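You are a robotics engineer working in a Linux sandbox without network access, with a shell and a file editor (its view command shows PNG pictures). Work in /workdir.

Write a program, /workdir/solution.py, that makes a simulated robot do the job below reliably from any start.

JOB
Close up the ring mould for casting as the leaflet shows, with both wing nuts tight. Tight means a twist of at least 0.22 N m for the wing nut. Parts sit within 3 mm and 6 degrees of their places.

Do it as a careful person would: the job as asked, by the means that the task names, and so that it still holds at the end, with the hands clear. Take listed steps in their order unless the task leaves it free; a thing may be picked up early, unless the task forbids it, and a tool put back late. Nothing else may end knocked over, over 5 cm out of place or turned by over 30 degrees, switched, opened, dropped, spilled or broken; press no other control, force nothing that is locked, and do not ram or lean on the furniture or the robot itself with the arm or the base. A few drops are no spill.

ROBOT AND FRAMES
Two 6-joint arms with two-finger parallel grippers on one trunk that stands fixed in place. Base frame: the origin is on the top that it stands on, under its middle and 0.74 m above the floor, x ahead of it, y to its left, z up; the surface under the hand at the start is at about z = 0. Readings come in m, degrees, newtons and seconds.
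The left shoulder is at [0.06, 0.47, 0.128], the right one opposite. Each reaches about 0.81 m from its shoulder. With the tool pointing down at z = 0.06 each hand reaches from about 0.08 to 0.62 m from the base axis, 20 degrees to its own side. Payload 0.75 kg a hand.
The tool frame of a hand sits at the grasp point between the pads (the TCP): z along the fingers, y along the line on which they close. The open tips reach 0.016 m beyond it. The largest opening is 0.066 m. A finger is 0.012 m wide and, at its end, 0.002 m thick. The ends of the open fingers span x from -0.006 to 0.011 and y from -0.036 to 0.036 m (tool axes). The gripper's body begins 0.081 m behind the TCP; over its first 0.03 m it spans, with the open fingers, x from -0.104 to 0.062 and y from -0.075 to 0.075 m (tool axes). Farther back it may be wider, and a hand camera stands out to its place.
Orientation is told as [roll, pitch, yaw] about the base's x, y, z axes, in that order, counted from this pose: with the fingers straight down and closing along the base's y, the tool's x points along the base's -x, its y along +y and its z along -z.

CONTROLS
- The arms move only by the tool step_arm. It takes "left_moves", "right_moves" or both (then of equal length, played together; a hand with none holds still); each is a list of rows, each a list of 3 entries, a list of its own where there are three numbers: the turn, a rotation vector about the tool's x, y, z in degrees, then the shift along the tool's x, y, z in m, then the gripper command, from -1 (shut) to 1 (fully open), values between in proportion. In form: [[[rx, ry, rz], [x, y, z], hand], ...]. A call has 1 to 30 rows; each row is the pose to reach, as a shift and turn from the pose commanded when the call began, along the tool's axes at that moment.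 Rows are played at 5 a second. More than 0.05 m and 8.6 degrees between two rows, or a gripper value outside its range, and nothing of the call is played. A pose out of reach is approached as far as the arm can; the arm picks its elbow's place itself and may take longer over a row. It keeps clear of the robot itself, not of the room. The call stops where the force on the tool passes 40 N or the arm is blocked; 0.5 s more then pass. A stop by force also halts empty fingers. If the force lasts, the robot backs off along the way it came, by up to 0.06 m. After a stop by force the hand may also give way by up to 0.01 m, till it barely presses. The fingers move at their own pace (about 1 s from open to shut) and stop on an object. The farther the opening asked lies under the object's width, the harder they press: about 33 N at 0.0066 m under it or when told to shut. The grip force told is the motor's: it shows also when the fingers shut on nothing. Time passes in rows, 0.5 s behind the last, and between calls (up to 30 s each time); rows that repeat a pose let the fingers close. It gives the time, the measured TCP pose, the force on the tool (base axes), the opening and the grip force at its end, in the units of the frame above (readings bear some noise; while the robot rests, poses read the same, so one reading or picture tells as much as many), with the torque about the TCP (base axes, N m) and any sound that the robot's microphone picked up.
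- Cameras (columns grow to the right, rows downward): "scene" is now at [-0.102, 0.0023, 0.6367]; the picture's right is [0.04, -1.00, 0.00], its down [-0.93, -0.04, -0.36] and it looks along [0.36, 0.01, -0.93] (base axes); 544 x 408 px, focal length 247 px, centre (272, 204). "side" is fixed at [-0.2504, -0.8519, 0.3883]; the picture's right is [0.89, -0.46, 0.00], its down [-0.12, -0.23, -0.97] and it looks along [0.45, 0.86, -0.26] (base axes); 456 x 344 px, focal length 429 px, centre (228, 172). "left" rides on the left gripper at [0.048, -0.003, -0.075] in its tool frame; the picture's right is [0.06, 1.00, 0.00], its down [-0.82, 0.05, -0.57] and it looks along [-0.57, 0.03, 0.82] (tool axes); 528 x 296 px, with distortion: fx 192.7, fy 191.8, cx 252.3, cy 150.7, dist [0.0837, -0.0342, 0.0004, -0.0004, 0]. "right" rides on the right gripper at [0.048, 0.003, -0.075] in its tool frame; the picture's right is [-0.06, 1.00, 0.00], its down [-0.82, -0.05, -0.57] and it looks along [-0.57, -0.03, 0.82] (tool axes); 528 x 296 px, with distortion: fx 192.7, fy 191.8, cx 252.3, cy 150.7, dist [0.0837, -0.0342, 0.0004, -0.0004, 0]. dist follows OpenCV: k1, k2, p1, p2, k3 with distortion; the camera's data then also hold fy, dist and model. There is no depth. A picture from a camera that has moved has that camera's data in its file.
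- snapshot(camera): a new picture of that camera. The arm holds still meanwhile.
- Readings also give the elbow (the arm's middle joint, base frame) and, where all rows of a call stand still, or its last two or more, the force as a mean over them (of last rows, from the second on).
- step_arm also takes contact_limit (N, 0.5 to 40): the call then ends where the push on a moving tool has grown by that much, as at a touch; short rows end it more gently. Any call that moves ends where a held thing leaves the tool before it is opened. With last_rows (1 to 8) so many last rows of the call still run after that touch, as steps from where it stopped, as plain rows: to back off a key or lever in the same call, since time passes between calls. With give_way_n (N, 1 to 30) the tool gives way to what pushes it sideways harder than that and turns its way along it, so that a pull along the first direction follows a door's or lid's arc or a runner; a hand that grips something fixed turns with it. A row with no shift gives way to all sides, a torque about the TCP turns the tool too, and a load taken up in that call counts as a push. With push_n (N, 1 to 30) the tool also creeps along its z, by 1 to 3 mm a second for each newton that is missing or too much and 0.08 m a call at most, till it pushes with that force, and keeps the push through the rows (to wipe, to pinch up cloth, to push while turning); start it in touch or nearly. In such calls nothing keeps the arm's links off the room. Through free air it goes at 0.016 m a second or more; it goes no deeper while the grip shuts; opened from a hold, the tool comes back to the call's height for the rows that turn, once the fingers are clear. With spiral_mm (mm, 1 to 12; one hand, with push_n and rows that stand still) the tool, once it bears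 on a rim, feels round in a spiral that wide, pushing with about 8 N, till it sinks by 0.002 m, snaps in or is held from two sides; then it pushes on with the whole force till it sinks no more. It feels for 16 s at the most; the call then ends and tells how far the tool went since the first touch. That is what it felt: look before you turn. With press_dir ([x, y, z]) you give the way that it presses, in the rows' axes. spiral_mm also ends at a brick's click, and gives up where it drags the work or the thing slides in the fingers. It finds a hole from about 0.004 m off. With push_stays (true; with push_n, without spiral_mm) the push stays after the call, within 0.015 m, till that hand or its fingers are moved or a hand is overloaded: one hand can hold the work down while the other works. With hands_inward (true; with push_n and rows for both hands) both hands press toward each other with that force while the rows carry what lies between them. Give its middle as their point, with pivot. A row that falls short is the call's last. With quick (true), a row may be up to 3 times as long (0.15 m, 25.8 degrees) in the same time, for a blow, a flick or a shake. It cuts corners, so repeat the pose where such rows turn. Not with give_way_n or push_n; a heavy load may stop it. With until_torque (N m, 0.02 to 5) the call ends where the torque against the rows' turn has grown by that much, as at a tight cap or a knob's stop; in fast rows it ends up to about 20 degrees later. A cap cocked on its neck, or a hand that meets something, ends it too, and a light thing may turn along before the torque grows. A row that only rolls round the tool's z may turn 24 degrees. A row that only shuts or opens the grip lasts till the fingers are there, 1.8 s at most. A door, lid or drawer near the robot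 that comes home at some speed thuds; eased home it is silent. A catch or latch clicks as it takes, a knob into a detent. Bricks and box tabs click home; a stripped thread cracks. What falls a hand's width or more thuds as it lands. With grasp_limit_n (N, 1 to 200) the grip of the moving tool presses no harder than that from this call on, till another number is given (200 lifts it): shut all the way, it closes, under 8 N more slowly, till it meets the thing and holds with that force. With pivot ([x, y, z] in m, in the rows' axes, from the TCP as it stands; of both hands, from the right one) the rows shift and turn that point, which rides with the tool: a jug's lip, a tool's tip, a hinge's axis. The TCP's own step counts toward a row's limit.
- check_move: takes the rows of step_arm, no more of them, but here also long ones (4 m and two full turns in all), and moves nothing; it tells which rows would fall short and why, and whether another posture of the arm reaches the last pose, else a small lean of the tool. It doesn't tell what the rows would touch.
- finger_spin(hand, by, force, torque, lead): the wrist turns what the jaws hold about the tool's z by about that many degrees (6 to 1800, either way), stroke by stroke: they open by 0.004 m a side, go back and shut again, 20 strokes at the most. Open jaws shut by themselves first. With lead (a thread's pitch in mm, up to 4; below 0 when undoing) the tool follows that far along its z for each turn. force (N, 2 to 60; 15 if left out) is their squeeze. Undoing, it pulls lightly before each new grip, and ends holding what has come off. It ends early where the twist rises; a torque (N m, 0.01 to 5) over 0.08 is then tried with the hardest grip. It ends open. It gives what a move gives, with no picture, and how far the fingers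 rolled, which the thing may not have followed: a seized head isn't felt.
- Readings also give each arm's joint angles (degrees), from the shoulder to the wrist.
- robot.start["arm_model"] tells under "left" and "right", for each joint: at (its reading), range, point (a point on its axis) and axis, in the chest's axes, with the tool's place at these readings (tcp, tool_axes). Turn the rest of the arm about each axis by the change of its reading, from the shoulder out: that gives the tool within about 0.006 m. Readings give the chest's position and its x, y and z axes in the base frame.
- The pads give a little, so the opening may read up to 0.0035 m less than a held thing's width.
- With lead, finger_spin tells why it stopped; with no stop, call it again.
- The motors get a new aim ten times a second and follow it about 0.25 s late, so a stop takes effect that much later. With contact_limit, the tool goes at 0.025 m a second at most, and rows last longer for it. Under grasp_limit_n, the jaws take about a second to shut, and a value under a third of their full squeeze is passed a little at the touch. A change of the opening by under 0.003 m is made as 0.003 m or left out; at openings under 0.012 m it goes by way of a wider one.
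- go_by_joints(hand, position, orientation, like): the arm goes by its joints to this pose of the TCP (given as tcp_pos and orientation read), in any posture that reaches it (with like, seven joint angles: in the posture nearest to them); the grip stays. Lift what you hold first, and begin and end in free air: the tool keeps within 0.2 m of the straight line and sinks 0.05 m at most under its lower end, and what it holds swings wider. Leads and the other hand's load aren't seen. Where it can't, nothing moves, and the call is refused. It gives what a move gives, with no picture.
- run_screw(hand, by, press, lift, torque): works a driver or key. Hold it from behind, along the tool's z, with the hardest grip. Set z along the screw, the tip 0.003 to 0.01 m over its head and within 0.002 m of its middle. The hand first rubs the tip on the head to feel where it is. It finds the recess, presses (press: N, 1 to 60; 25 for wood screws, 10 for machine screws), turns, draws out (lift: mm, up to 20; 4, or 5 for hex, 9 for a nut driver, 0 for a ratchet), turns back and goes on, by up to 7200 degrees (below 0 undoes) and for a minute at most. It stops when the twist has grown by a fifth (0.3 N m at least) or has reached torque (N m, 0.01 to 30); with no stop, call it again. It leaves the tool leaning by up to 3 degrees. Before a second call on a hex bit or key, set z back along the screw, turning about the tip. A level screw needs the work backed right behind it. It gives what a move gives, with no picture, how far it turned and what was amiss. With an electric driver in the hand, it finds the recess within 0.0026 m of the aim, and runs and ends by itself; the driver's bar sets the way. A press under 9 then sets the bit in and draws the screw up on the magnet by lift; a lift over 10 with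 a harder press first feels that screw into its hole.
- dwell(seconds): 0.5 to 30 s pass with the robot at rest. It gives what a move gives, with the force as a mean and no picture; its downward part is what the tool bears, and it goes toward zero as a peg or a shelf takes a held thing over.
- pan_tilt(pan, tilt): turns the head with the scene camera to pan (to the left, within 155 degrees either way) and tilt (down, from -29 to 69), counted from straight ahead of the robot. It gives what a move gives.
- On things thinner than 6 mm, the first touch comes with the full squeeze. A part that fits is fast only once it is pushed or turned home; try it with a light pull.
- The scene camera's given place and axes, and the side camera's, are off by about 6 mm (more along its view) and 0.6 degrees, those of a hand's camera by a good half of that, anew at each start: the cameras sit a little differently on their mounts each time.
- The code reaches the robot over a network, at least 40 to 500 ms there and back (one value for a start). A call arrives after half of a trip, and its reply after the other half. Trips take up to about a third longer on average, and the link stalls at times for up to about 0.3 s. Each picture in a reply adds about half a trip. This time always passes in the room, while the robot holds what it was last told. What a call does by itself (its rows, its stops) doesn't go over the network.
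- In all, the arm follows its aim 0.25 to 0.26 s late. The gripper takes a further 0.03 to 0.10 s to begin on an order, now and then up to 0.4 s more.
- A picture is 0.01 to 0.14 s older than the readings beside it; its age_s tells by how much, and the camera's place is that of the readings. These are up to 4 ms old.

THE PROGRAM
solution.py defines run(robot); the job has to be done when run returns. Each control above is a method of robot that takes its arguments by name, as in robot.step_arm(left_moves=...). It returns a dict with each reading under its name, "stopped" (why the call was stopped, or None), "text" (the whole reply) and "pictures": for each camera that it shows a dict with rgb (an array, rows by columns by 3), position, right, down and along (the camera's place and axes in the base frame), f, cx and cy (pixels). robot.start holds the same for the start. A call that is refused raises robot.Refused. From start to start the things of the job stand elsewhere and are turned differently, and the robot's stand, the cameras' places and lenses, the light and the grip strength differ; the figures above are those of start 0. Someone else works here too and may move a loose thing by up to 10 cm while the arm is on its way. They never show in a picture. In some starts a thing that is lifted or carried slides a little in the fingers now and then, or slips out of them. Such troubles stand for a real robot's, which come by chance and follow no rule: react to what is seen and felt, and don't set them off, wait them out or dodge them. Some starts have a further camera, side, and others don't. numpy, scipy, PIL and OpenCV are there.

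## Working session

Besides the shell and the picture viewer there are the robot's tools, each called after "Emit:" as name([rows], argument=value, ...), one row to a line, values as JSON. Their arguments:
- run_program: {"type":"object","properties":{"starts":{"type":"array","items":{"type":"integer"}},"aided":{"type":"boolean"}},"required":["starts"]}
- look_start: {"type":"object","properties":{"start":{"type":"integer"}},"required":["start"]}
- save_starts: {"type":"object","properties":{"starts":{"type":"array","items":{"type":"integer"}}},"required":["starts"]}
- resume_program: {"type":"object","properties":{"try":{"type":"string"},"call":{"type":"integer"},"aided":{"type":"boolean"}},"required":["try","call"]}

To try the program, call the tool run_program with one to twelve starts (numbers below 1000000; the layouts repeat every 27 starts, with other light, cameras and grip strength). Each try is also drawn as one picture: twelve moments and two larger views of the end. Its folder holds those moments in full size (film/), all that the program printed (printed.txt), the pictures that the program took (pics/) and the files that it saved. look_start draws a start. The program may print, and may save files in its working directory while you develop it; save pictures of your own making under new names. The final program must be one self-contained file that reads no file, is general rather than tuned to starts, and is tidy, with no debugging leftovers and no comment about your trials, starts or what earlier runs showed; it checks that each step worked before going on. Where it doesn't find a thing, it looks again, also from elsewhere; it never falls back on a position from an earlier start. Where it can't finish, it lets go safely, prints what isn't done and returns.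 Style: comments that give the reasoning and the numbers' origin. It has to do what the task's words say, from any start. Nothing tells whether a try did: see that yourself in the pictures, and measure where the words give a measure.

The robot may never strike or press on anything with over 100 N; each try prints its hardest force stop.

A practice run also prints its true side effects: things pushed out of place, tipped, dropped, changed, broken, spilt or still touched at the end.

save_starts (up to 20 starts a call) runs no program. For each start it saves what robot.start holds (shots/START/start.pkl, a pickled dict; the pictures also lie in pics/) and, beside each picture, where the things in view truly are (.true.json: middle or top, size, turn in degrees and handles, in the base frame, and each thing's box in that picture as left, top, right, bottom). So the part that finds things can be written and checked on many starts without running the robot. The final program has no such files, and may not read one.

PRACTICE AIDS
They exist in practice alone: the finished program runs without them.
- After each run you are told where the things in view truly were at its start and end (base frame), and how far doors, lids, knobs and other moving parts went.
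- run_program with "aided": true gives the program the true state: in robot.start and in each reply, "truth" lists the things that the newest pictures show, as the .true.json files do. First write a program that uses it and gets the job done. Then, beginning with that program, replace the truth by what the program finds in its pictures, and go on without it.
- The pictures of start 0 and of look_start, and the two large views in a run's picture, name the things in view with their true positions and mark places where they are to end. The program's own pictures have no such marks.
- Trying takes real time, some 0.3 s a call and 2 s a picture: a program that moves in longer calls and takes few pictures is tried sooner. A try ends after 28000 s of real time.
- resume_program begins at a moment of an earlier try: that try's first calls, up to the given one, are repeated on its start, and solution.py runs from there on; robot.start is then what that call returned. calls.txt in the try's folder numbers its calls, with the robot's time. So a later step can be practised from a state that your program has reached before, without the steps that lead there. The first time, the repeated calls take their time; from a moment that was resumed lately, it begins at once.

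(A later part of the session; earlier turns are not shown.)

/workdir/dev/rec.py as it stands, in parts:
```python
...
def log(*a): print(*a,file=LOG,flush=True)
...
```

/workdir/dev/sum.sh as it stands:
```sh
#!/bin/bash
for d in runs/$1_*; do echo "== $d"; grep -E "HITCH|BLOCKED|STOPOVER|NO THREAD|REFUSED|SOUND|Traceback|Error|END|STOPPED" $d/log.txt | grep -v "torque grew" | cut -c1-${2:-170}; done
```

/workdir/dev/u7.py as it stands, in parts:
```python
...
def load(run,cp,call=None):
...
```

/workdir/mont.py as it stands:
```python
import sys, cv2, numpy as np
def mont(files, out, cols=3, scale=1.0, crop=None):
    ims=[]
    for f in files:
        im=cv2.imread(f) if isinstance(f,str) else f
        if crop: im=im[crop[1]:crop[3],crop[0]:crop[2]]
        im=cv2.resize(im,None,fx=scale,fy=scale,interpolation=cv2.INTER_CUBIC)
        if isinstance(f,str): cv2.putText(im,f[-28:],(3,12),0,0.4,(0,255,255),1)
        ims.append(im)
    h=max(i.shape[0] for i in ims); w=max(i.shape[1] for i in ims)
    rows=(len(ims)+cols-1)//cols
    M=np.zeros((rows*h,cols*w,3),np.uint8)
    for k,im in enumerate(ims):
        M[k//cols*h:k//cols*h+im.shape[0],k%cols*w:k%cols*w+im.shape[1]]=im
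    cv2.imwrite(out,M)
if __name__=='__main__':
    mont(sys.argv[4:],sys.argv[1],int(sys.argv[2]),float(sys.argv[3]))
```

Emit:
run_program(starts=[12,26,61,48,13,58], aided=true)

```text
start 12: the program ran to its end; ended at 1125 s after 571 calls; force stops 0; side effects: none; picture: runs/037_start12/film.png
truly, at the start (base frame, m): dowel pin middle [0.124, 0.213, 0.016], turned -52.0 degrees; dowel pin middle [0.283, 0.122, 0.016], turned 73.0 degrees; slot core middle [0.325, 0.089, 0.015], turned 132.0 degrees; slot core middle [0.264, -0.039, 0.015], turned 97.0 degrees; slot core middle [0.004, 0.228, 0.015], turned 17.0 degrees; slot core middle [0.102, 0.089, 0.015], turned -143.0 degrees; upper mould half middle [0.269, -0.313, 0.017], turned -17.0 degrees; pouring bush middle [0.029, 0.31, 0.02], turned -25.0 degrees; thick washer middle [0.078, -0.318, 0.003], turned 119.0 degrees; thick washer middle [0.115, -0.097, 0.003], turned 171.0 degrees; wing nut middle [0.259, -0.132, 0.011], turned 131.0 degrees; wing nut middle [0.134, -0.15, 0.011], turned 21.0 degrees; mould leaflet middle [0.49, 0.025, 0.133], turned -98.0 degrees; dowel holder middle [0.256, 0.27, 0.008], turned -90.0 degrees; aluminium ingot middle [0.501, 0.345, 0.016], turned 3.0 degrees; aluminium ingot middle [0.496, 0.42, 0.016], turned -2.0 degrees
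truly, at the end (base frame, m): dowel pin middle [0.233, 0.079, 0.028], turned -111.0 degrees; dowel pin middle [0.159, -0.079, 0.028], turned -108.0 degrees; slot core middle [0.224, 0.035, 0.027], turned 90.0 degrees; slot core middle [0.224, -0.035, 0.027], turned -90.0 degrees; slot core middle [0.168, 0.035, 0.027], turned 90.0 degrees; slot core middle [0.168, -0.035, 0.027], turned 90.0 degrees; upper mould half middle [0.196, 0.0, 0.041], turned -90.0 degrees; pouring bush middle [0.195, -0.001, 0.064], turned 36.0 degrees; thick washer middle [0.196, 0.08, 0.038], turned -151.0 degrees; thick washer middle [0.195, -0.079, 0.038], turned 97.0 degrees; wing nut middle [0.196, -0.079, 0.052], turned -27.0 degrees; wing nut middle [0.196, 0.079, 0.052], turned 154.0 degrees; raw rectangle ring middle [0.26, -0.675, 0.025], turned -90.0 degrees; dowel holder middle [0.256, 0.27, 0.008], turned -90.0 degrees; raw d-ring middle [0.303, -0.675, 0.027], turned -90.0 degrees; raw slider middle [0.217, -0.675, 0.026], turned -90.0 degrees
The mould is closed and both wing nuts are tight.

start 26: the program ran to its end; ended at 1294 s after 666 calls; force stops 0; side effects: none; picture: runs/037_start26/film.png
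truly, at the start (base frame, m): dowel pin middle [0.255, 0.348, 0.016], turned 179.0 degrees; slot core middle [0.188, 0.166, 0.015], turned -128.0 degrees; slot core middle [0.036, 0.132, 0.015], turned -154.0 degrees; slot core middle [-0.045, 0.216, 0.015], turned 103.0 degrees; slot core middle [0.239, 0.025, 0.015], turned -49.0 degrees; upper mould half middle [0.118, -0.253, 0.017], turned 103.0 degrees; pouring bush middle [-0.022, 0.131, 0.02], turned -55.0 degrees; thick washer middle [0.105, 0.21, 0.003], turned -25.0 degrees; thick washer middle [0.263, 0.124, 0.003], turned 101.0 degrees; wing nut middle [0.199, -0.079, 0.011], turned 54.0 degrees; wing nut middle [0.008, -0.238, 0.011], turned -119.0 degrees; raw d-ring middle [0.253, -0.625, 0.027], turned -90.0 degrees; raw rectangle ring middle [0.21, -0.625, 0.025], turned -90.0 degrees; dowel holder middle [0.206, 0.32, 0.008], turned -90.0 degrees; aluminium ingot middle [0.451, 0.395, 0.016], turned 3.0 degrees; raw slider middle [0.167, -0.625, 0.026], turned -90.0 degrees
truly, at the end (base frame, m): dowel pin middle [0.183, 0.129, 0.028], turned -123.0 degrees; slot core middle [0.118, 0.015, 0.027], turned -90.0 degrees; slot core middle [0.174, 0.085, 0.027], turned 90.0 degrees; slot core middle [0.174, 0.015, 0.027], turned -90.0 degrees; slot core middle [0.118, 0.085, 0.027], turned -90.0 degrees; upper mould half middle [0.146, 0.049, 0.041], turned 90.0 degrees; pouring bush middle [0.146, 0.05, 0.064], turned -159.0 degrees; thick washer middle [0.146, 0.13, 0.038], turned 64.0 degrees; wing nut middle [0.146, 0.129, 0.052], turned 178.0 degrees; wing nut middle [0.146, -0.029, 0.052], turned 154.0 degrees; raw d-ring middle [0.253, -0.625, 0.027], turned -90.0 degrees; raw rectangle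 ring middle [0.21, -0.625, 0.025], turned -90.0 degrees; raw slider middle [0.167, -0.625, 0.026], turned -90.0 degrees; dowel holder middle [0.206, 0.32, 0.008], turned -90.0 degrees; aluminium ingot middle [0.446, 0.47, 0.016], turned -2.0 degrees; raw rectangle ring middle [0.124, -0.625, 0.025], turned -90.0 degrees
The mould is closed and both wing nuts are tight.

start 61: the program ran to its end; ended at 1052 s after 605 calls; force stops 0; side effects: none; picture: runs/037_start61/film.png
truly, at the start (base frame, m): dowel pin middle [0.069, -0.026, 0.005], turned -89.0 degrees; dowel pin middle [0.137, 0.228, 0.016], turned 0.0 degrees; slot core middle [0.246, 0.021, 0.015], turned 167.0 degrees; slot core middle [0.244, -0.036, 0.015], turned -153.0 degrees; slot core middle [0.137, 0.324, 0.015], turned 109.0 degrees; slot core middle [0.068, 0.244, 0.015], turned 30.0 degrees; upper mould half middle [0.223, -0.269, 0.017], turned 109.0 degrees; pouring bush middle [0.266, 0.174, 0.021], turned -103.0 degrees; thick washer middle [0.115, 0.099, 0.003], turned -121.0 degrees; thick washer middle [0.306, 0.042, 0.003], turned 172.0 degrees; wing nut middle [-0.016, -0.168, 0.011], turned -74.0 degrees; wing nut middle [0.013, -0.24, 0.011], turned 108.0 degrees; mould leaflet middle [0.465, -0.085, 0.133], turned -94.0 degrees; dowel holder middle [0.218, 0.217, 0.008], turned -79.0 degrees; aluminium ingot middle [0.451, 0.295, 0.016], turned 3.0 degrees; aluminium ingot middle [0.446, 0.37, 0.016], turned -2.0 degrees
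truly, at the end (base frame, m): dowel pin middle [0.109, -0.129, 0.028], turned -152.0 degrees; dowel pin middle [0.183, 0.029, 0.028], turned 0.0 degrees; slot core middle [0.174, -0.085, 0.027], turned 90.0 degrees; slot core middle [0.118, -0.085, 0.027], turned 90.0 degrees; slot core middle [0.118, -0.015, 0.027], turned 90.0 degrees; slot core middle [0.174, -0.015, 0.027], turned 90.0 degrees; upper mould half middle [0.147, -0.05, 0.041], turned 90.0 degrees; pouring bush middle [0.146, -0.05, 0.064], turned 61.0 degrees; thick washer middle [0.146, 0.03, 0.038], turned 127.0 degrees; wing nut middle [0.146, -0.129, 0.052], turned 156.0 degrees; wing nut middle [0.146, 0.029, 0.052], turned -21.0 degrees; aluminium ingot middle [0.446, 0.37, 0.016], turned -2.0 degrees; raw d-ring middle [0.253, -0.725, 0.027], turned -90.0 degrees; raw rectangle ring middle [0.21, -0.725, 0.025], turned -90.0 degrees; aluminium ingot middle [0.451, 0.295, 0.016], turned 3.0 degrees; dowel holder middle [0.218, 0.217, 0.008], turned -79.0 degrees
The mould is closed and both wing nuts are tight.

start 48: the program ran to its end; ended at 1090 s after 591 calls; force stops 0; side effects: none; picture: runs/037_start48/film.png
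truly, at the start (base frame, m): dowel pin middle [0.275, 0.249, 0.016], turned 166.0 degrees; dowel pin middle [0.314, 0.198, 0.016], turned 166.0 degrees; slot core middle [0.366, 0.312, 0.015], turned 140.0 degrees; slot core middle [0.167, 0.286, 0.015], turned -62.0 degrees; slot core middle [0.087, 0.17, 0.015], turned 112.0 degrees; slot core middle [0.01, 0.308, 0.015], turned -22.0 degrees; upper mould half middle [0.211, -0.298, 0.017], turned 3.0 degrees; pouring bush middle [0.25, 0.213, 0.016], turned 167.0 degrees; thick washer middle [0.315, 0.111, 0.003], turned 23.0 degrees; thick washer middle [0.027, 0.11, 0.003], turned -68.0 degrees; wing nut middle [0.243, -0.091, 0.011], turned -72.0 degrees; wing nut middle [0.349, -0.174, 0.011], turned 15.0 degrees; dowel holder middle [0.233, 0.335, 0.008], turned -84.0 degrees; mould leaflet middle [0.509, -0.049, 0.133], turned -91.0 degrees; aluminium ingot middle [0.501, 0.395, 0.016], turned 3.0 degrees; aluminium ingot middle [0.496, 0.47, 0.016], turned -2.0 degrees
truly, at the end (base frame, m): dowel pin middle [0.233, 0.129, 0.028], turned 91.0 degrees; dowel pin middle [0.159, -0.029, 0.028], turned -164.0 degrees; slot core middle [0.168, 0.015, 0.027], turned 90.0 degrees; slot core middle [0.224, 0.085, 0.027], turned -90.0 degrees; slot core middle [0.224, 0.015, 0.027], turned 90.0 degrees; slot core middle [0.168, 0.085, 0.027], turned -90.0 degrees; upper mould half middle [0.196, 0.05, 0.041], turned -90.0 degrees; pouring bush middle [0.197, 0.05, 0.064], turned -18.0 degrees; thick washer middle [0.196, 0.129, 0.038], turned -127.0 degrees; thick washer middle [0.196, -0.028, 0.038], turned 97.0 degrees; wing nut middle [0.196, 0.129, 0.051], turned 9.0 degrees; wing nut middle [0.196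, -0.029, 0.052], turned 148.0 degrees; raw rectangle ring middle [0.26, -0.625, 0.025], turned -90.0 degrees; raw d-ring middle [0.303, -0.625, 0.027], turned -90.0 degrees; raw slider middle [0.217, -0.625, 0.026], turned -90.0 degrees; dowel holder middle [0.233, 0.336, 0.008], turned -84.0 degrees
The mould is closed and both wing nuts are tight.

start 13: the program ran to its end; ended at 1206 s after 680 calls; force stops 0; side effects: none; picture: runs/037_start13/film.png
truly, at the start (base frame, m): dowel pin middle [0.057, 0.265, 0.016], turned -166.0 degrees; dowel pin middle [0.052, 0.237, 0.016], turned -120.0 degrees; slot core middle [0.316, 0.435, 0.015], turned -156.0 degrees; slot core middle [0.117, 0.305, 0.015], turned 15.0 degrees; slot core middle [0.0, 0.241, 0.015], turned -111.0 degrees; slot core middle [0.039, 0.108, 0.015], turned -93.0 degrees; upper mould half middle [0.304, -0.325, 0.017], turned 152.0 degrees; pouring bush middle [0.25, 0.21, 0.02], turned -90.0 degrees; thick washer middle [0.152, -0.241, 0.003], turned -11.0 degrees; thick washer middle [0.128, 0.212, 0.003], turned 87.0 degrees; wing nut middle [0.173, -0.13, 0.011], turned 47.0 degrees; wing nut middle [-0.019, -0.311, 0.011], turned -93.0 degrees; raw d-ring middle [0.253, -0.625, 0.027], turned -90.0 degrees; aluminium ingot middle [0.446, 0.47, 0.016], turned -2.0 degrees; aluminium ingot middle [0.451, 0.395, 0.016], turned 3.0 degrees; raw rectangle ring middle [0.21, -0.625, 0.025], turned -90.0 degrees
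truly, at the end (base frame, m): dowel pin middle [0.109, -0.029, 0.028], turned -137.0 degrees; dowel pin middle [0.183, 0.129, 0.028], turned 0.0 degrees; slot core middle [0.118, 0.015, 0.027], turned 90.0 degrees; slot core middle [0.118, 0.085, 0.027], turned 90.0 degrees; slot core middle [0.174, 0.085, 0.027], turned -90.0 degrees; slot core middle [0.174, 0.015, 0.027], turned -90.0 degrees; upper mould half middle [0.146, 0.05, 0.041], turned 90.0 degrees; pouring bush middle [0.145, 0.05, 0.064], turned 129.0 degrees; thick washer middle [0.145, -0.029, 0.038], turned 2.0 degrees; thick washer middle [0.146, 0.13, 0.038], turned 177.0 degrees; wing nut middle [0.146, -0.029, 0.051], turned -21.0 degrees; wing nut middle [0.146, 0.129, 0.052], turned 2.0 degrees; raw d-ring middle [0.253, -0.625, 0.027], turned -90.0 degrees; raw rectangle ring middle [0.21, -0.625, 0.025], turned -90.0 degrees; dowel holder middle [0.206, 0.32, 0.008], turned -90.0 degrees; raw slider middle [0.167, -0.625, 0.026], turned -90.0 degrees
The mould is closed and both wing nuts are tight.

start 58: the program ran to its end; ended at 963 s after 581 calls; force stops 1, the hardest at 40 N; side effects: none; picture: runs/037_start58/film.png
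truly, at the start (base frame, m): dowel pin middle [0.232, 0.015, 0.016], turned 140.0 degrees; dowel pin middle [0.302, 0.312, 0.016], turned 30.0 degrees; slot core middle [-0.037, 0.126, 0.015], turned -153.0 degrees; slot core middle [0.133, 0.136, 0.015], turned 39.0 degrees; slot core middle [0.036, 0.309, 0.015], turned 158.0 degrees; slot core middle [0.215, 0.106, 0.015], turned -14.0 degrees; upper mould half middle [0.244, -0.332, 0.017], turned -69.0 degrees; pouring bush middle [0.246, 0.135, 0.016], turned 12.0 degrees; thick washer middle [0.23, 0.051, 0.003], turned -95.0 degrees; thick washer middle [0.049, -0.062, 0.003], turned 104.0 degrees; wing nut middle [-0.001, -0.148, 0.011], turned -176.0 degrees; wing nut middle [0.003, -0.318, 0.011], turned -2.0 degrees; mould leaflet middle [0.45, 0.018, 0.133], turned -89.0 degrees; dowel holder middle [0.224, 0.259, 0.008], turned -84.0 degrees; aluminium ingot middle [0.451, 0.295, 0.016], turned 3.0 degrees; aluminium ingot middle [0.446, 0.37, 0.016], turned -2.0 degrees
truly, at the end (base frame, m): dowel pin middle [0.109, -0.129, 0.028], turned 125.0 degrees; dowel pin middle [0.183, 0.029, 0.028], turned -31.0 degrees; slot core middle [0.118, -0.085, 0.027], turned 90.0 degrees; slot core middle [0.174, -0.015, 0.027], turned 90.0 degrees; slot core middle [0.118, -0.015, 0.027], turned -90.0 degrees; slot core middle [0.174, -0.085, 0.027], turned 90.0 degrees; upper mould half middle [0.146, -0.051, 0.041], turned -90.0 degrees; pouring bush middle [0.146, -0.05, 0.064], turned -145.0 degrees; thick washer middle [0.146, 0.029, 0.038], turned -170.0 degrees; thick washer middle [0.146, -0.129, 0.038], turned 58.0 degrees; wing nut middle [0.146, -0.129, 0.052], turned 156.0 degrees; wing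 nut middle [0.146, 0.029, 0.052], turned 159.0 degrees; aluminium ingot middle [0.446, 0.37, 0.016], turned -2.0 degrees; dowel holder middle [0.224, 0.259, 0.008], turned -84.0 degrees; raw d-ring middle [0.253, -0.725, 0.027], turned -90.0 degrees; raw rectangle ring middle [0.21, -0.725, 0.025], turned -90.0 degrees
The mould is closed and both wing nuts are tight.
```

```bash
cd /workdir; dev/sum.sh 037
```

```text
== runs/037_start12
  BLOCKED [-0.07  0.84  9.14] [-1.   0.3 12.6]
  BLOCKED [-0.08 -0.04  8.89] [ 0.1 -2.4  7.9]
END t 1124.8 calls 571 real 1315 cpu 66 MB 394
== runs/037_start13
HITCH in find_again : the slot core isn't where it was t 386.6 call 181
HITCH in find_again : the slot core isn't where it was t 394.0 call 184
HITCH in find_again : the slot core isn't where it was t 466.9 call 237
PLAN wing nut right -13.9 lean 25 cost 2.7 open 30 nut(-22,-310)0.80 -> [ 20. 180.   0.] STOPOVER 9.9s call 446
HITCH in travel : the right arm has no free way t 803.1 call 457
PLAN wing nut left -12.0 lean 15 cost 2.0 open 30 nut(80,-120)1.00 -> [ 20. 180.   0.] STOPOVER 3.7s call 472
HITCH in travel : the left arm has no free way t 855.7 call 484
END t 1206.4 calls 680 real 1500 cpu 122 MB 498
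== runs/037_start26
STOPPED step_arm stopped in row 10 (right hand): the held thing left the tool; the commanded pose is now the measured one
HITCH in travel : the right arm was stopped on its way t 461.6 call 242
HITCH in check_hold : the upper half slipped out of the fingers t 461.6 call 242
PLAN wing nut left -13.3 lean 0 cost 3.0 open 55 nut(205,-68)0.84 -> [ 20. 180.   0.] STOPOVER 11.9s call 467
END t 1294.3 calls 666 real 1549 cpu 113 MB 432
== runs/037_start48
  BLOCKED [ 0.37  0.31 23.45] [-0.3 -0.8 -3.7]
PLAN wing nut right -10.5 lean 0 cost 0.0 open 30 nut(243,-91)0.95 -> [320.   0.   0.] STOPOVER 4.7s call 390
END t 1090.3 calls 591 real 1281 cpu 55 MB 259
== runs/037_start58
PLAN wing nut right -13.6 lean 25 cost 2.7 open 30 nut(0,-318)0.74 -> [ 280. -120.    0.] STOPOVER 9.2s call 384
STOPPED step_arm stopped in row 2 (right hand): the force on the tool passed its limit at 40 N (the readings are from after the stop); the commanded pose is now the measu
END t 962.7 calls 581 real 1154 cpu 69 MB 327
== runs/037_start61
PLAN dowel pin right -23.1 lean 70 cost 4.7 open 24 pinL(67,-27)0.76 -> [  93.86 -208.      5.  ] STOPOVER 71.0s call 61
  BLOCKED [ 0.56  0.88 11.51] [-0.1 -2.7 10.3]
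  BLOCKED [ 0.36  0.63 11.1 ] [-1.9 -3.2 10. ]
  BLOCKED [ 0.75  1.08 11.22] [-0.9 -2.8  9.7]
  BLOCKED [ 0.39 -0.77 14.53] [ 0.4 -0.6  9.4]
  BLOCKED [0.97 1.14 8.24] [-0.2 -0.9 13.5]
END t 1051.8 calls 605 real 1335 cpu 134 MB 295
```

```bash
cd /workdir; grep -n -B14 -A14 "force on the tool" runs/037_start58/log.txt | cut -c1-220; echo ======; sed -n '/PLAN wing nut right -13.9/,/TIGHT/p' runs/037_start13/log.txt | grep -v "  turn" | cut -c1-200 | head -90
```

```text
191-  lined 3 [-0.17  0.27  1.93]
192-  lowered [0.05 0.78 0.03] [ 0.8  3.3 10.5]
193-  set down
194-CHECKPOINT 405 t 648.0 
195-PLAN wing nut right -5.4 lean 0 cost 0.0 open 30 nut(280,-120)1.00 -> [146.25  27.98  48.02] 0.0s call 405
196-  take_in right [ 0.28 -0.12  0.06] 1/1 0.1s []
197-  again [ 0.01  0.    1.11 -0.04  0.18 -0.18] sh 0.90 mk 0.34 from plan [ 0.01  0.    0.72  0.55  0.19 -0.18] T[-0.3 -0.4  0.7] tilt 0 yaw -59.0
198-  reached [-0.04 -0.02 -0.1   0.06 -1.23 -0.47] [0.4 1.3 2.8]
199-  noted [ 0.  0. -0.] T[ 0.2 -0.4  0.7] tilt 0 yaw -59.0
200-  picked 0.0154 33.1 hold [ 0.08 -0.04 -0.   -1.08 -0.01 -0.68]
201-  sight right [-0.   -0.02  0.    0.13 -0.27 -0.27] sh 0.88 mk 0.16
202-  hold [0. 0. 0. 0. 0. 0.] 0.0154 T[ 0.3 -0.9  0.6] tilt 0 yaw 11.0
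203-  tilt [0. 0. 0. 0. 0. 0.] T[ 0.3 -0.9  0.6] tilt 0 yaw 11.0
204-  lined 7 [ 0.35 -0.38  2.77]
205:STOPPED step_arm stopped in row 2 (right hand): the force on the tool passed its limit at 40 N (the readings are from after the stop); the commanded pose is now the measured one
206-  lowered [ 0.12  0.8  -0.09] [-0.3  3.8 10.9]
207-  hold [0. 0. 0. 0. 0. 0.] 0.0154 T[ 0.7 -0.7 -0.6] tilt 0 yaw -168.0
208-  thread [-0.9   1.12  0.12] [0.1 7.4 2.2] 0.0154 89.19864944474836
209-  sight right [ 0.05 -0.02  0.03  0.1  -0.13 -0.57] sh 0.95 mk 0.35
210-  seat [-0.16  0.01  0.14 -0.12  0.83 -0.42] sh 0.71 mk 0.20 T[-0.2  0.5 -0.5] tilt 0 yaw -168.0 t 689.2
211-CHECKPOINT 437 t 689.2 tighten
212-  sight right [-0.04  0.09  0.02 -0.22 -0.52 -0.3 ] sh 0.98 mk 0.39
213-  seat [-0.18  0.04 -0.43  0.28  0.3  -0.73] sh 0.69 mk 0.19 T[-0.   0.  -0.5] tilt 0 yaw -172.0 t 697.4
214-  reached [ 0.13  0.   -0.05  0.21  0.33  0.36] [0.8 1.1 2. ]
215-  turn 181 j6 89 w 0.0154 off [-0.78  0.63 19.29] z 22.6 F [ 1.   5.7 -1.5] Tz 0.05 n 448
216-  turn 181 j6 89 w 0.0154 off [-0.9   0.73 19.42] z 22.0 F [ 0.3  0.8 -2.2] Tz 0.08 n 453
217-  turn 181 j6 90 w 0.0154 off [-0.29  0.62 19.94] z 21.4 F [ 0.6  3.6 -0.9] Tz 0.03 n 458
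218-  turn 180 j6 89 w 0.0154 off [-0.49  0.42 20.67] z 20.8 F [-0.2  1.6  0.4] Tz 0.03 n 463
219-  turn 181 j6 89 w 0.0154 off [-0.49  0.52 20.7 ] z 20.1 F [ 2.1  5.  -0.3] Tz 0.04 n 468
======
PLAN wing nut right -13.9 lean 25 cost 2.7 open 30 nut(-22,-310)0.80 -> [ 20. 180.   0.] STOPOVER 9.9s call 446
  take_in right [-0.03 -0.29  0.06] 1/1 0.1s []
  again [ 0.01 -0.04  0.89  0.05  0.32 -0.31] sh 0.83 mk 0.43 from plan [ 0.01 -0.04  0.6  -0.08 -0.09 -0.31] T[-0.9 -0.3  0.8] tilt 0 yaw -93.0
  reached [-0.06 -0.01 -0.28  0.13 -0.34 -0.34] [-0.7  1.9  1.4]
  noted [ 0.08 -0.24 -0.  ] T[-1.8 -0.   0.8] tilt 0 yaw -93.0
  picked 0.0154 29.0 hold [ 0.28 -0.02  0.01 -0.04 -0.02 -0.48]
HITCH in travel : the right arm has no free way t 803.1 call 457
  hold [0. 0. 0. 0. 0. 0.] 0.0154 T[-1.2  1.5 -0. ] tilt 1 yaw 120.0
  lined 7 [-0.34  0.39  2.18]
  lowered [-0.14  0.96 -0.12] [0.5 0.  7.7]
  set down
CHECKPOINT 472 t 832.1 
PLAN wing nut left -12.0 lean 15 cost 2.0 open 30 nut(80,-120)1.00 -> [ 20. 180.   0.] STOPOVER 3.7s call 472
  take_in left [ 0.08 -0.11  0.06] 1/1 0.1s []
  again [ 0.01 -0.04  0.9  -0.14  0.64  0.04] sh 0.88 mk 0.47 from plan [ 0.01 -0.04 -0.16 -1.89  2.74  0.04] T[ 1.  -0.9  0.4] tilt 0 yaw 120.0
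  reached [ 0.16 -0.13 -0.13  0.24  0.69  0.11] [0.2 5.  0.8]
  noted [-0.06  0.5   0.  ] T[-0.3 -1.5  0.4] tilt 0 yaw 120.0
  picked 0.0154 29.0 hold [ 0.13 -0.34 -0.07 -0.59 -0.01 -0.79]
HITCH in travel : the left arm has no free way t 855.7 call 484
  hold [0. 0. 0. 0. 0. 0.] 0.0154 T[ 1.2  0.5 -1.4] tilt 0 yaw -179.0
  lined 11 [0.45 0.95 0.9 ]
  lowered [0.59 0.85 0.6 ] [-2.   4.9 16. ]
  set down
CHECKPOINT 503 t 895.7 
PLAN wing nut left -5.4 lean 0 cost 0.0 open 30 nut(80,220)1.00 -> [145.97 127.9   47.98] 0.0s call 503
  take_in left [0.08 0.22 0.06] 1/1 0.1s []
  again [ 0.01 -0.   -0.32  0.08 -0.08 -0.17] sh 0.97 mk 0.44 from plan [ 0.01 -0.    0.04  1.2   0.63 -0.17] T[1.1 0.2 0.6] tilt 0 yaw -179.0
  reached [ 0.08  0.07 -0.13 -0.13  0.38 -0.52] [-0.4 -1.9  2.5]
  noted [ 0.92 -0.38 -0.  ] T[-0.2  0.8  0.6] tilt 0 yaw -179.0
  picked 0.0154 29.2 hold [-0.05 -0.1  -0.13 -1.6   0.01 -1.21]
  sight left [ 0.    0.1   0.03 -0.15 -0.02 -0.23] sh 1.00 mk 0.16
  hold [0. 0. 0. 0. 0. 0.] 0.0154 T[-1.  -0.4  0. ] tilt 0 yaw -144.0
  tilt [0. 0. 0. 0. 0. 0.] T[-1.  -0.4  0. ] tilt 0 yaw -144.0
  lined 3 [0.56 0.35 0.85]
  lowered [ 0.49  0.23 -0.55] [ 0.2 -0.4 10.2]
  hold [0. 0. 0. 0. 0. 0.] 0.0154 T[-1.3 -0.2 -0.2] tilt 0 yaw 37.0
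  thread [ 1.72  0.33 -0.24] [-0.1 -1.3  5.2] 0.0154 89.71235561181143
  sight left [-0.03 -0.1   0.07  0.28  0.55 -0.18] sh 0.94 mk 0.42
  seat [-0.14  0.21  0.37  0.79  0.42 -0.49] sh 0.79 mk 0.31 T[ 0.4  0.3 -0.5] tilt 0 yaw 37.0 t 926.3
CHECKPOINT 529 t 926.3 tighten
  sight right [-0.22  0.07  0.04  0.2  -0.16 -0.57] sh 0.95 mk 0.35
  seat [-0.13  0.09 -0.58  0.56  0.39 -1.97] sh 0.64 mk 0.16 T[ 0.8  0.5 -0.5] tilt 0 yaw 15.0 t 942.6
  reached [ 0.08 -0.27 -0.08  0.84  0.16  0.57] [1.2 1.  0.9]
STOPPED step_arm stopped in row 3 (right hand): the torque grew by the amount asked; the commanded pose is now the measured one
  sight right [-0.07 -0.02 -0.    0.11  0.1  -0.12] sh 0.76 mk 0.35
  seat [-0.06  0.2  18.23  0.88  0.07  0.41] sh 0.63 mk 0.17 T[ 0.8  0.5 -1. ] tilt 0 yaw -22.0 t 1067.4
TIGHT 1067.4
```

```bash
cd /workdir; grep -n -E "PLAN|BLOCKED|lowered|lined|noted|hold |seat|picked" runs/037_start61/log.txt | cut -c1-200 | head -120
```

```text
22:PLAN dowel pin left -5.5 lean 0 cost 0.0 open 24 pin(135,227)0.84 -> [181.41  28.47  11.99] 0.2s call 34
26:  noted [ 0.25 -0.   -0.  ] T[-0.8  0.5  0.2] tilt 0 yaw 0.0
27:  picked 0.0085 34.0 hold [-0.07 -0.   -0.07  0.23  0.02 -0.68]
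29:  hold [0. 0. 0. 0. 0. 0.] 0.0085 T[-0.6  0.3  0.4] tilt 0 yaw 1.0
31:  lined 3 [-0.14  0.26  2.45]
32:  lowered [ 0.16 -0.42 -0.47] [ 0.9 -1.2  4.3]
34:  seat [ 0.25  0.06  0.    0.09 -0.33  0.08] sh 0.75 mk 0.11 T[ 0. -0.  0.] tilt 0 yaw 0.0 t 137.1
36:PLAN dowel pin right -23.1 lean 70 cost 4.7 open 24 pinL(67,-27)0.76 -> [  93.86 -208.      5.  ] STOPOVER 71.0s call 61
40:  noted [-0.75  0.02  0.  ] T[ 0.6  0.1 -0.2] tilt 90 yaw -91.0
41:  picked 0.0085 32.9 hold [-0.   -0.    0.07  0.78  0.02 -0.32]
42:  hold [0. 0. 0. 0. 0. 0.] 0.0085 T[ 0.8  0.4 -0.6] tilt 90 yaw 57.0
43:  lined 3 [ 0.62 -0.49  1.07]
44:  lowered [-0.29  0.01  0.37] [-1.4 -4.1 12.6]
47:PLAN dowel pin right -8.9 lean 48 cost 3.2 open 24 pinL(80,-200)1.00 -> [ 107.49 -129.57   11.99] 1.2s call 83
51:  noted [-3.56  1.82  0.  ] T[ 0.3  0.9 -0.1] tilt 90 yaw 63.0
52:  picked 0.0085 33.3 hold [-0.05  0.02 -0.46 -2.97 -0.12 -3.1 ]
54:  hold [0. 0. 0. 0. 0. 0.] 0.0085 T[1.9 1.  0.4] tilt 179 yaw -152.0
56:  lined 3 [0.21 0.   1.8 ]
57:  BLOCKED [ 0.56  0.88 11.51] [-0.1 -2.7 10.3]
60:  lined 3 [ 0.32 -0.23  2.09]
61:  BLOCKED [ 0.36  0.63 11.1 ] [-1.9 -3.2 10. ]
64:  lined 3 [-0.48 -0.02  1.81]
65:  BLOCKED [ 0.75  1.08 11.22] [-0.9 -2.8  9.7]
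68:  lined 3 [0.13 0.18 2.43]
69:  lowered [-0.29 -0.51 -0.47] [-2.3 -2.7  6.9]
71:  seat [ 0.07  0.03 -0.01  0.    0.01  0.03] sh 0.82 mk 0.17 T[0. 0. 0.] tilt 180 yaw -152.0 t 269.4
73:PLAN slot core left -5.5 lean 0 cost 0.0 open 30 core(66,243)0.92 -> [172.43 -15.54  11.99] 0.1s call 135
77:  noted [-0.43 -0.26  0.  ] T[0.2 0.9 1. ] tilt 0 yaw 31.0
78:  picked 0.0153 33.5 hold [ 0.11  0.06 -0.11 -0.28 -0.04 -0.18]
80:  hold [0. 0. 0. 0. 0. 0.] 0.0153 T[-0.1  0.2  0.8] tilt 0 yaw 89.0
82:  lined 7 [ 0.03 -0.61  2.29]
83:  lowered [-0.28 -0.57 -0.79] [ 0.9 -1.2  4.5]
85:  seat [-0.21 -0.11  0.12  0.08 -0.02 -1.1 ] sh 0.88 mk 0.46 T[ 0.  -0.   0.5] tilt 0 yaw 90.0 t 318.9
87:PLAN slot core right -5.6 lean 0 cost 0.0 open 30 core(243,-36)0.97 -> [116.47 -85.57  11.99] 0.4s call 167
91:  noted [-0.67 -0.34  0.  ] T[ 0.7 -0.1  0.8] tilt 0 yaw -153.0
92:  picked 0.0153 32.6 hold [-0.03 -0.11  0.03 -0.98  0.01  0.17]
94:  hold [0. 0. 0. 0. 0. 0.] 0.0153 T[ 1.2 -0.1  0.1] tilt 0 yaw 90.0
96:  lined 3 [ 0.64 -0.2   2.07]
97:  lowered [-0.42  0.65 -0.31] [-1.4 -1.9  8.3]
99:  seat [ 0.15 -0.07 -0.32  0.16  0.34 -0.53] sh 0.84 mk 0.40 T[0.  0.  0.5] tilt 0 yaw 90.0 t 369.1
101:PLAN slot core right -5.5 lean 0 cost 0.0 open 30 core(244,21)1.07 -> [172.47 -85.54  11.99] 0.0s call 196
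105:  noted [-0.49  0.11  0.  ] T[ 1.5 -0.5  0.8] tilt 0 yaw 167.0
106:  picked 0.0153 32.9 hold [-0.14 -0.25 -0.07 -1.18  0.04  0.12]
108:  hold [0. 0. 0. 0. 0. 0.] 0.0153 T[ 0.8 -0.8  0.5] tilt 0 yaw 89.0
110:  lined 7 [-0.25  0.07  2.56]
111:  lowered [-0.71  0.11 -0.54] [-0.5  0.2  7.6]
113:  seat [ 0.19 -0.32 -0.94  0.22 -0.09  0.15] sh 0.70 mk 0.28 T[-0.   0.   0.5] tilt 0 yaw 90.0 t 409.5
115:PLAN slot core left -8.8 lean 15 cost 1.0 open 30 core(135,323)1.03 -> [116.43 -15.57  11.99] 0.6s call 225
119:  noted [ 0.16 -0.47  0.  ] T[-0.3  1.   1.1] tilt 0 yaw 109.0
120:  picked 0.0153 32.9 hold [-0.08  0.04 -0.08 -0.14  0.03 -0.14]
122:  hold [0. 0. 0. 0. 0. 0.] 0.0153 T[0.  0.8 0.2] tilt 0 yaw 90.0
124:  lined 3 [-0.29 -0.37  1.55]
125:  lowered [ 0.06 -0.8   0.27] [-0.5 -1.   0.9]
127:  seat [-0.04 -0.14 -0.22  0.42 -0.05 -0.32] sh 0.83 mk 0.30 T[ 0.  -0.   0.5] tilt 0 yaw 90.0 t 448.5
129:PLAN upper half right -5.1 lean 0 cost 0.0 open 50 half(222,-269)0.94 -> [144.45 -50.55  23.99] 0.1s call 251
133:  noted [ 0.08 -0.24 -0.  ] T[ 0.3 -0.2  1.2] tilt 0 yaw 109.0
134:  picked 0.0357 33.0 hold [-0.06  0.12  0.01 -0.31  0.02 -1.11]
136:  hold [0. 0. 0. 0. 0. 0.] 0.0357 T[ 1.3 -0.2  0.5] tilt 0 yaw 90.0
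138:  lined 3 [0.66 0.39 1.9 ]
139:  lowered [0.   0.48 1.6 ] [-0.5 -1.7  3. ]
141:  seat [ 0.09 -0.02  0.05  0.32  0.26 -0.68] sh 0.92 mk 0.28 T[1. 0. 0.] tilt 0 yaw 90.0 t 499.3
143:PLAN pouring bush left -5.7 lean 0 cost 0.0 open 46 bush(265,173)0.86 -> [144.45 -50.55  43.99] 0.3s call 287
147:  noted [0. 0. 0.] T[-2.5  0.5  0.1] tilt 6 yaw -104.0
148:  picked 0.0307 32.9 hold [-0.33 -0.16 -0.01  0.13  0.15 -1.08]
150:  hold [0. 0. 0. 0. 0. 0.] 0.0307 T[ 3.   0.7 -0.5] tilt 7 yaw 61.0
152:  lined 3 [ 0.3  -0.17  3.16]
153:  BLOCKED [ 0.39 -0.77 14.53] [ 0.4 -0.6  9.4]
156:  lined 3 [ 0.65 -0.06  0.4 ]
157:  lowered [ 0.2   0.18 -0.1 ] [0.2 0.  4.6]
159:  seat [-0.09 -0.05 -0.08  0.47  0.24 -0.03] sh 0.93 mk 0.49 T[0. 0. 0.] tilt 0 yaw 61.0 t 562.2
161:PLAN washer left -8.9 lean 0 cost 0.0 open 38 wash(305,42)0.98 -> [144.41  28.45  36.99] 5.0s call 326
165:  noted [-0.36 -0.35 -0.  ] T[0.8 1.  0.8] tilt 0 yaw 172.0
166:  picked 0.0226 33.2 hold [-0.1  -0.1  -0.23 -0.08  0.01 -0.68]
170:  hold [0. 0. 0. 0. 0. 0.] 0.0226 T[0.8 1.  0.3] tilt 0 yaw 127.0
172:  lined 3 [ 0.31 -0.06  1.75]
173:  lowered [-0.59  0.25 -0.74] [ 0.5 -1.9  2.7]
175:  seat [-0.07 -0.04  0.   -0.6   0.7  -0.74] sh 1.00 mk 0.56 T[-0.5  1.2 -0.5] tilt 0 yaw 127.0 t 601.8
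177:PLAN washer right -9.5 lean 0 cost 0.0 open 38 wash(115,99)1.02 -> [ 144.49 -129.55   36.99] 3.0s call 354
181:  noted [0. 0. 0.] T[1.4 0.7 0.4] tilt 0 yaw -121.0
182:  picked 0.0228 33.2 hold [-0.25 -0.09  0.09  0.17  0.01 -0.62]
186:  hold [-0.  -0.   0.   0.   0.  -2.5] 0.0228 T[0.7 0.9 2.8] tilt 0 yaw 119.0
188:  lined 3 [-0.74 -0.23  0.58]
189:  BLOCKED [0.97 1.14 8.24] [-0.2 -0.9 13.5]
192:  lined 7 [ 0.1  -0.35  1.92]
193:  lowered [-0.36 -0.09 -1.74] [-1.   1.5  3.7]
195:  seat [-0.02  0.01  0.    0.45  0.19 -0.92] sh 1.00 mk 0.60 T[-0.2 -0.4 -0.5] tilt 0 yaw 119.0 t 671.9
197:PLAN wing nut right -5.4 lean 0 cost 0.0 open 30 nut(12,-242)0.73 -> [144.9   28.28  47.99] 0.0s call 399
201:  noted [-0.04 -0.5  -0.  ] T[0.9 0.9 0.6] tilt 0 yaw 108.0
202:  picked 0.0153 33.3 hold [ 0.07  0.15  0.07  0.37 -0.01  0.15]
204:  hold [0. 0. 0. 0. 0. 0.] 0.0153 T[ 0.9  0.3 -0.2] tilt 1 yaw -168.0
206:  lined 3 [ 0.3  -0.47  1.17]
207:  lowered [-0.44 -0.36  0.56] [-0.1 -1.4 13.5]
208:  hold [0. 0. 0. 0. 0. 0.] 0.0153 T[ 2.2  0.1 -0.5] tilt 0 yaw 13.0
211:  seat [ 0.02 -0.11  1.38 -0.9   0.16 -0.88] sh 0.74 mk 0.16 T[-0.5  0.2 -0.5] tilt 0 yaw 13.0 t 713.0
213:PLAN wing nut right -5.6 lean 0 cost 0.0 open 30 nut(-17,-169)0.72 -> [ 144.71 -130.13   47.99] 0.0s call 427
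217:  noted [-0.05 -0.5   0.  ] T[0.4 0.8 0.6] tilt 1 yaw -74.0
218:  picked 0.0153 33.5 hold [ 0.05  0.11 -0.06  0.18 -0.   -1.42]
220:  hold [0. 0. 0. 0. 0. 0.] 0.0153 T[0.8 0.5 0.3] tilt 1 yaw 8.0
222:  lined 7 [0.24 0.52 2.31]
223:  lowered [-0.5   0.12  0.02] [-0.5  0.4 11.1]
224:  hold [0. 0. 0. 0. 0. 0.] 0.0153 T[1.6 0.4 0. ] tilt 0 yaw -172.0
227:  seat [ 0.16 -0.08  0.85 -0.76  0.31 -0.67] sh 0.69 mk 0.15 T[-0.2  0.6 -0.5] tilt 0 yaw -172.0 t 756.8
230:  seat [ 0.02 -0.1   0.4  -0.51 -0.03 -2.02] sh 0.76 mk 0.27 T[-0.5  0.2 -0.5] tilt 0 yaw 13.0 t 765.7
253:  seat [-0.04 -0.14 10.13 -0.64  0.15 -1.29] sh 0.62 mk 0.15 T[-0.5  0.2 -0. ] tilt 0 yaw -21.0 t 901.5
257:  seat [-0.01 -0.03  0.29 -0.08  0.25  0.25] sh 0.72 mk 0.22 T[-0.2  0.6 -0.5] tilt 0 yaw -172.0 t 914.1
278:  seat [-0.05  0.01  8.06 -0.1   0.03  0.37] sh 0.68 mk 0.17 T[-0.2  0.6 -0.4] tilt 0 yaw 156.0 t 1044.3
```

```bash
cd /workdir; cat dev/u7.py; cat dev/tools.py | head -60; ls runs/037_start13/cp; python3 - <<'E'
import pickle,numpy as np
S,L=pickle.load(open('/workdir/runs/037_start58/log.pkl','rb'))
for i,(n,k,r) in enumerate(L):
    if 424<=i<=434 and isinstance(r,dict):
        print(i+1,n,[np.round(np.array(x[1])*1e3,1).tolist() for x in k.get('right_moves',[])][:3],r['right_tcp_pos'],r['right_contact_force'],r['right_torque'],r.get('stopped'))
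        if r.get('stopped'): print(r['text'][:900])
E
```

```text
from tools import *
import lib
def load(run,cp,call=None):
    S=pickle.load(open('runs/%s/cp/%d.pkl'%(run,cp),'rb'))
    class R: start=S['start']
    job=Job(R());job.mould=S['mould'];job.last_place=S['last']
    for k,v in S['lists'].items(): setattr(job,k,[unplain(p) for p in v])
    for a,d in zip(job.arms,S['arms']): a.__dict__.update(d)
    job.vantages=[(job.arms[i],t,w.astype(float)) for i,t,w in S['vantages']]
    if call:
        L=pickle.load(open('runs/%s/log.pkl'%run,'rb'))[1]
        for a in job.arms: a.note([l for l in L[:call] if 'left_tcp_pos' in l[2]][-1][2])
    return job
if __name__=='__main__':
    job=load('035_start12',249,333);arm=job.arms[0];arm.opening=0
    k=list(kept('runs/035_start12',['held']))[-1];job.held=unplain(k[3]);job.carrier=arm
    job.loose=[t for t in job.loose if t.kind is not CORE]
    print(np.degrees(arm.angles),arm.tool[:3,3],np.degrees(arm.chain.low),np.degrees(arm.chain.high))
    for rest in CORE.rests:
        places=places_at(job.free_spots(CORE)[:6],rest);place,mark=best_seat(arm,job.held.frame,arm.width,places,job.obstacles())
        goal=job.above(place,HOVER);print(mark,place.frame[:3,3],np.degrees(arm.solve(goal)),route(arm,goal,job.outline(arm),job.obstacles()) is not None)
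        path=arm.way(arm.angles,arm.solve(goal),0.012);tools=np.array([arm.links(a)[-1] for a in path])
        print(arm.chain.room(path).round(0),(clearance(tools,job.outline(arm),job.obstacles()+GUARDED)*1e3).round(0),(lowest(tools,job.outline(arm))*1e3).round(0))
import os,sys,pickle,glob;os.chdir('/workdir');sys.path[:0]=['/workdir','/workdir/dev']
from lib import *
from mont import mont
np.set_printoptions(precision=2,suppress=True,linewidth=170)
def show(v,items,box=None,size=400,gamma=0.7,text=None):
    if box is None:
        uv=np.vstack([i[0] for i in items]);c=(uv.min(0)+uv.max(0))/2;r=max((uv.max(0)-uv.min(0)).max()/2+8,16);box=(c[0]-r,c[1]-r,2*r,2*r)
    if box=='all': box=(0,0,v.width,v.height)
    S=size/box[2];im=(255*(v.rgb[...,::-1]/255.)**gamma).astype(np.uint8)
    im=cv2.warpAffine(im,np.array([[S,0,-S*box[0]],[0,S,-S*box[1]]],float),(size,int(round(box[3]*S))),flags=cv2.INTER_CUBIC)
    for uv,col in items:
        for u in (uv-box[:2])*S:
            if np.all(abs(u)<3000): cv2.circle(im,(int(u[0]*8),int(u[1]*8)),9,col,-1,cv2.LINE_AA,3)
    if text: cv2.putText(im,str(text),(3,14),0,0.45,(0,255,255),1)
    return im
def over(v,shape,frame,col=(0,0,255),camera=None):
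    camera=v.camera if camera is None else camera
    e=shape.seen_from(carry(inverse(frame),camera[:3,3]));return v.project(carry(inverse(camera)@frame,e[:,:3])),col
def unview(d):
    b=d['blind'];b=b if b.ndim==2 else np.unpackbits(b)[:d['height']*d['width']].reshape(d['height'],d['width'])
    v=View.__new__(View);v.__dict__.update(d|{'rgb':d['rgb'].astype(np.float32),'blind':b.astype(np.float32),'_evidence':{}});return v
def kept(run,tags=None):
    f=open(glob.glob('runs/%03d_*/keep.pkl'%run)[0] if isinstance(run,int) else run+'/keep.pkl','rb')
    while True:
        try: o=pickle.load(f)
        except Exception: return
        for k in (o if isinstance(o,list) else [o]):
            if tags is None or k[0] in tags: yield tuple(unview(x) if isinstance(x,dict) and 'rgb' in x else x for x in k)
def crop(v,p,r=45,size=300,gamma=0.7,items=(),text=None):
    c=v.pixels(np.array(p,float));return show(v,list(items),(c[0]-r,c[1]-r,2*r,2*r),size,gamma,text)
KN={k.name:k for k in PARTS+OTHERS}
KINDS={'dowel pin':PIN,'slot core':CORE,'upper mould half':UPPER_HALF,'pouring bush':BUSH,'thick washer':WASHER,'wing nut':NUT}
def unplain(p): return None if p is None else Thing(KN[p[0]],p[1],KN[p[0]].rests[p[2]],p[3])
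def Wof(M):
    m=M[:3,3];return pose([min((0.146,0.196),key=lambda x:abs(x-m[0])),min((-.05,0,.05),key=lambda x:abs(x-m[1])),MOULD_TOP])@inverse(M)
def dm(t): return np.r_[np.degrees(t[:3]),t[3:]*1e3]
def upright(T,M):
    "true upright things on the table, in the run's frame"
    out=[]
    for t in T:
        k=KINDS.get(t['name'])
        if k and t['tilt']<3 and t['foot_top_z'][0]<0.002: out.append(Thing(k,inverse(Wof(M))@shift(*t['centre'][:2])@turn(Z,t['yaw']-(90 if k in(CORE,UPPER_HALF) else 0))))
    return out
114.pkl
145.pkl
178.pkl
181.pkl
184.pkl
209.pkl
234.pkl
239.pkl
274.pkl
310.pkl
344.pkl
377.pkl
406.pkl
446.pkl
472.pkl
503.pkl
529.pkl
606.pkl
86.pkl
425 step_arm [[-0.4, -0.1, 4.0], [-0.4, -0.1, 4.0]] [0.1537, 0.0201, 0.0703] [0.9, 2.1, 2.5] [-0.19, -0.02, 0.0] None
426 step_arm [[-1.6, -0.1, 2.0], [-1.6, -0.1, 2.0]] [0.1538, 0.0213, 0.0687] [-0.7, 0.3, -0.5] [0.16, -0.08, -0.04] stopped in row 2 (right hand): the force on the tool passed its limit at 40 N (the readings are from after the stop); the commanded pose is now the measured one
t: 675.7
left_tcp_pos: [0.2548, 0.4757, 0.251]
left_orientation: [3.6, -0.1, 0.6]
left_contact_force: [-0.6, 0.0, -0.4]
left_torque: [0.02, 0.03, -0.01]
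left_grip_width: 0.0305
left_gripper_force: 0.1
left_joint angles: [2.0, -31.0, 0.0, 114.4, -3.6, 96.7, 2.2]
left_elbow: [-0.043, 0.4739, 0.4159]
right_tcp_pos: [0.1538, 0.0213, 0.0687]
right_orientation: [2.2, -0.2, 169.0]
right_contact_force: [-0.7, 0.3, -0.5]
right_torque: [0.16, -0.08, -0.04]
right_grip_width: 0.0154
right_gripper_force: 32.9
right_joint angles: [79.1, 34.0, 0.0, 70.4, 0.1, 77.7, -90.0]
right_elbow: [0.1011, -0.2571, 0.3432]
right joints allow a turn about the tool's z of: [260.0, -80.0]
chest position: [-0.0001, 0.0001, 0.128]
chest axes: [[1.0, 0.0, 0.0], [0.0, 1.0, 0.0], [0.0, 0.0, 1.0]]
head pan, tilt: [0.0, 68.7]
stops so far: 1, the hardest at 40 N
stopped in row 2 (right hand): the force on the tool passed its
427 go_by_joints [] [0.1538, 0.0213, 0.0688] [0.1, 1.6, 0.3] [-0.06, -0.02, 0.03] None
428 step_arm [[0.0, 0.0, 0.0], [0.0, 0.0, 0.0], [0.0, 0.0, 0.0]] [0.1537, 0.0213, 0.0688] [1.0, 2.0, -0.6] [-0.02, -0.04, -0.04] None
429 step_arm [[-0.7, 2.8, 12.7], [-0.7, 2.8, 12.7]] [0.1539, 0.0214, 0.0677] [-0.3, 3.8, 10.9] [-0.19, 0.17, -0.07] None
430 step_arm [[0.0, 0.0, 0.0], [0.0, 0.0, 0.0], [0.0, 0.0, 0.0]] [0.152, 0.0219, 0.0668] [-0.3, 3.1, 6.1] [-0.16, -0.01, 0.04] None
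431 step_arm [[1.1, 4.4, -26.3], [1.1, 4.4, -26.3], [1.1, 4.4, -26.3]] [0.1518, 0.022, 0.0679] [-0.2, 4.5, -17.1] [0.01, -0.04, -0.03] NoneTraceback (most recent call last):
  File "<stdin>", line 5, in <module>
KeyError: 'right_tcp_pos'
```

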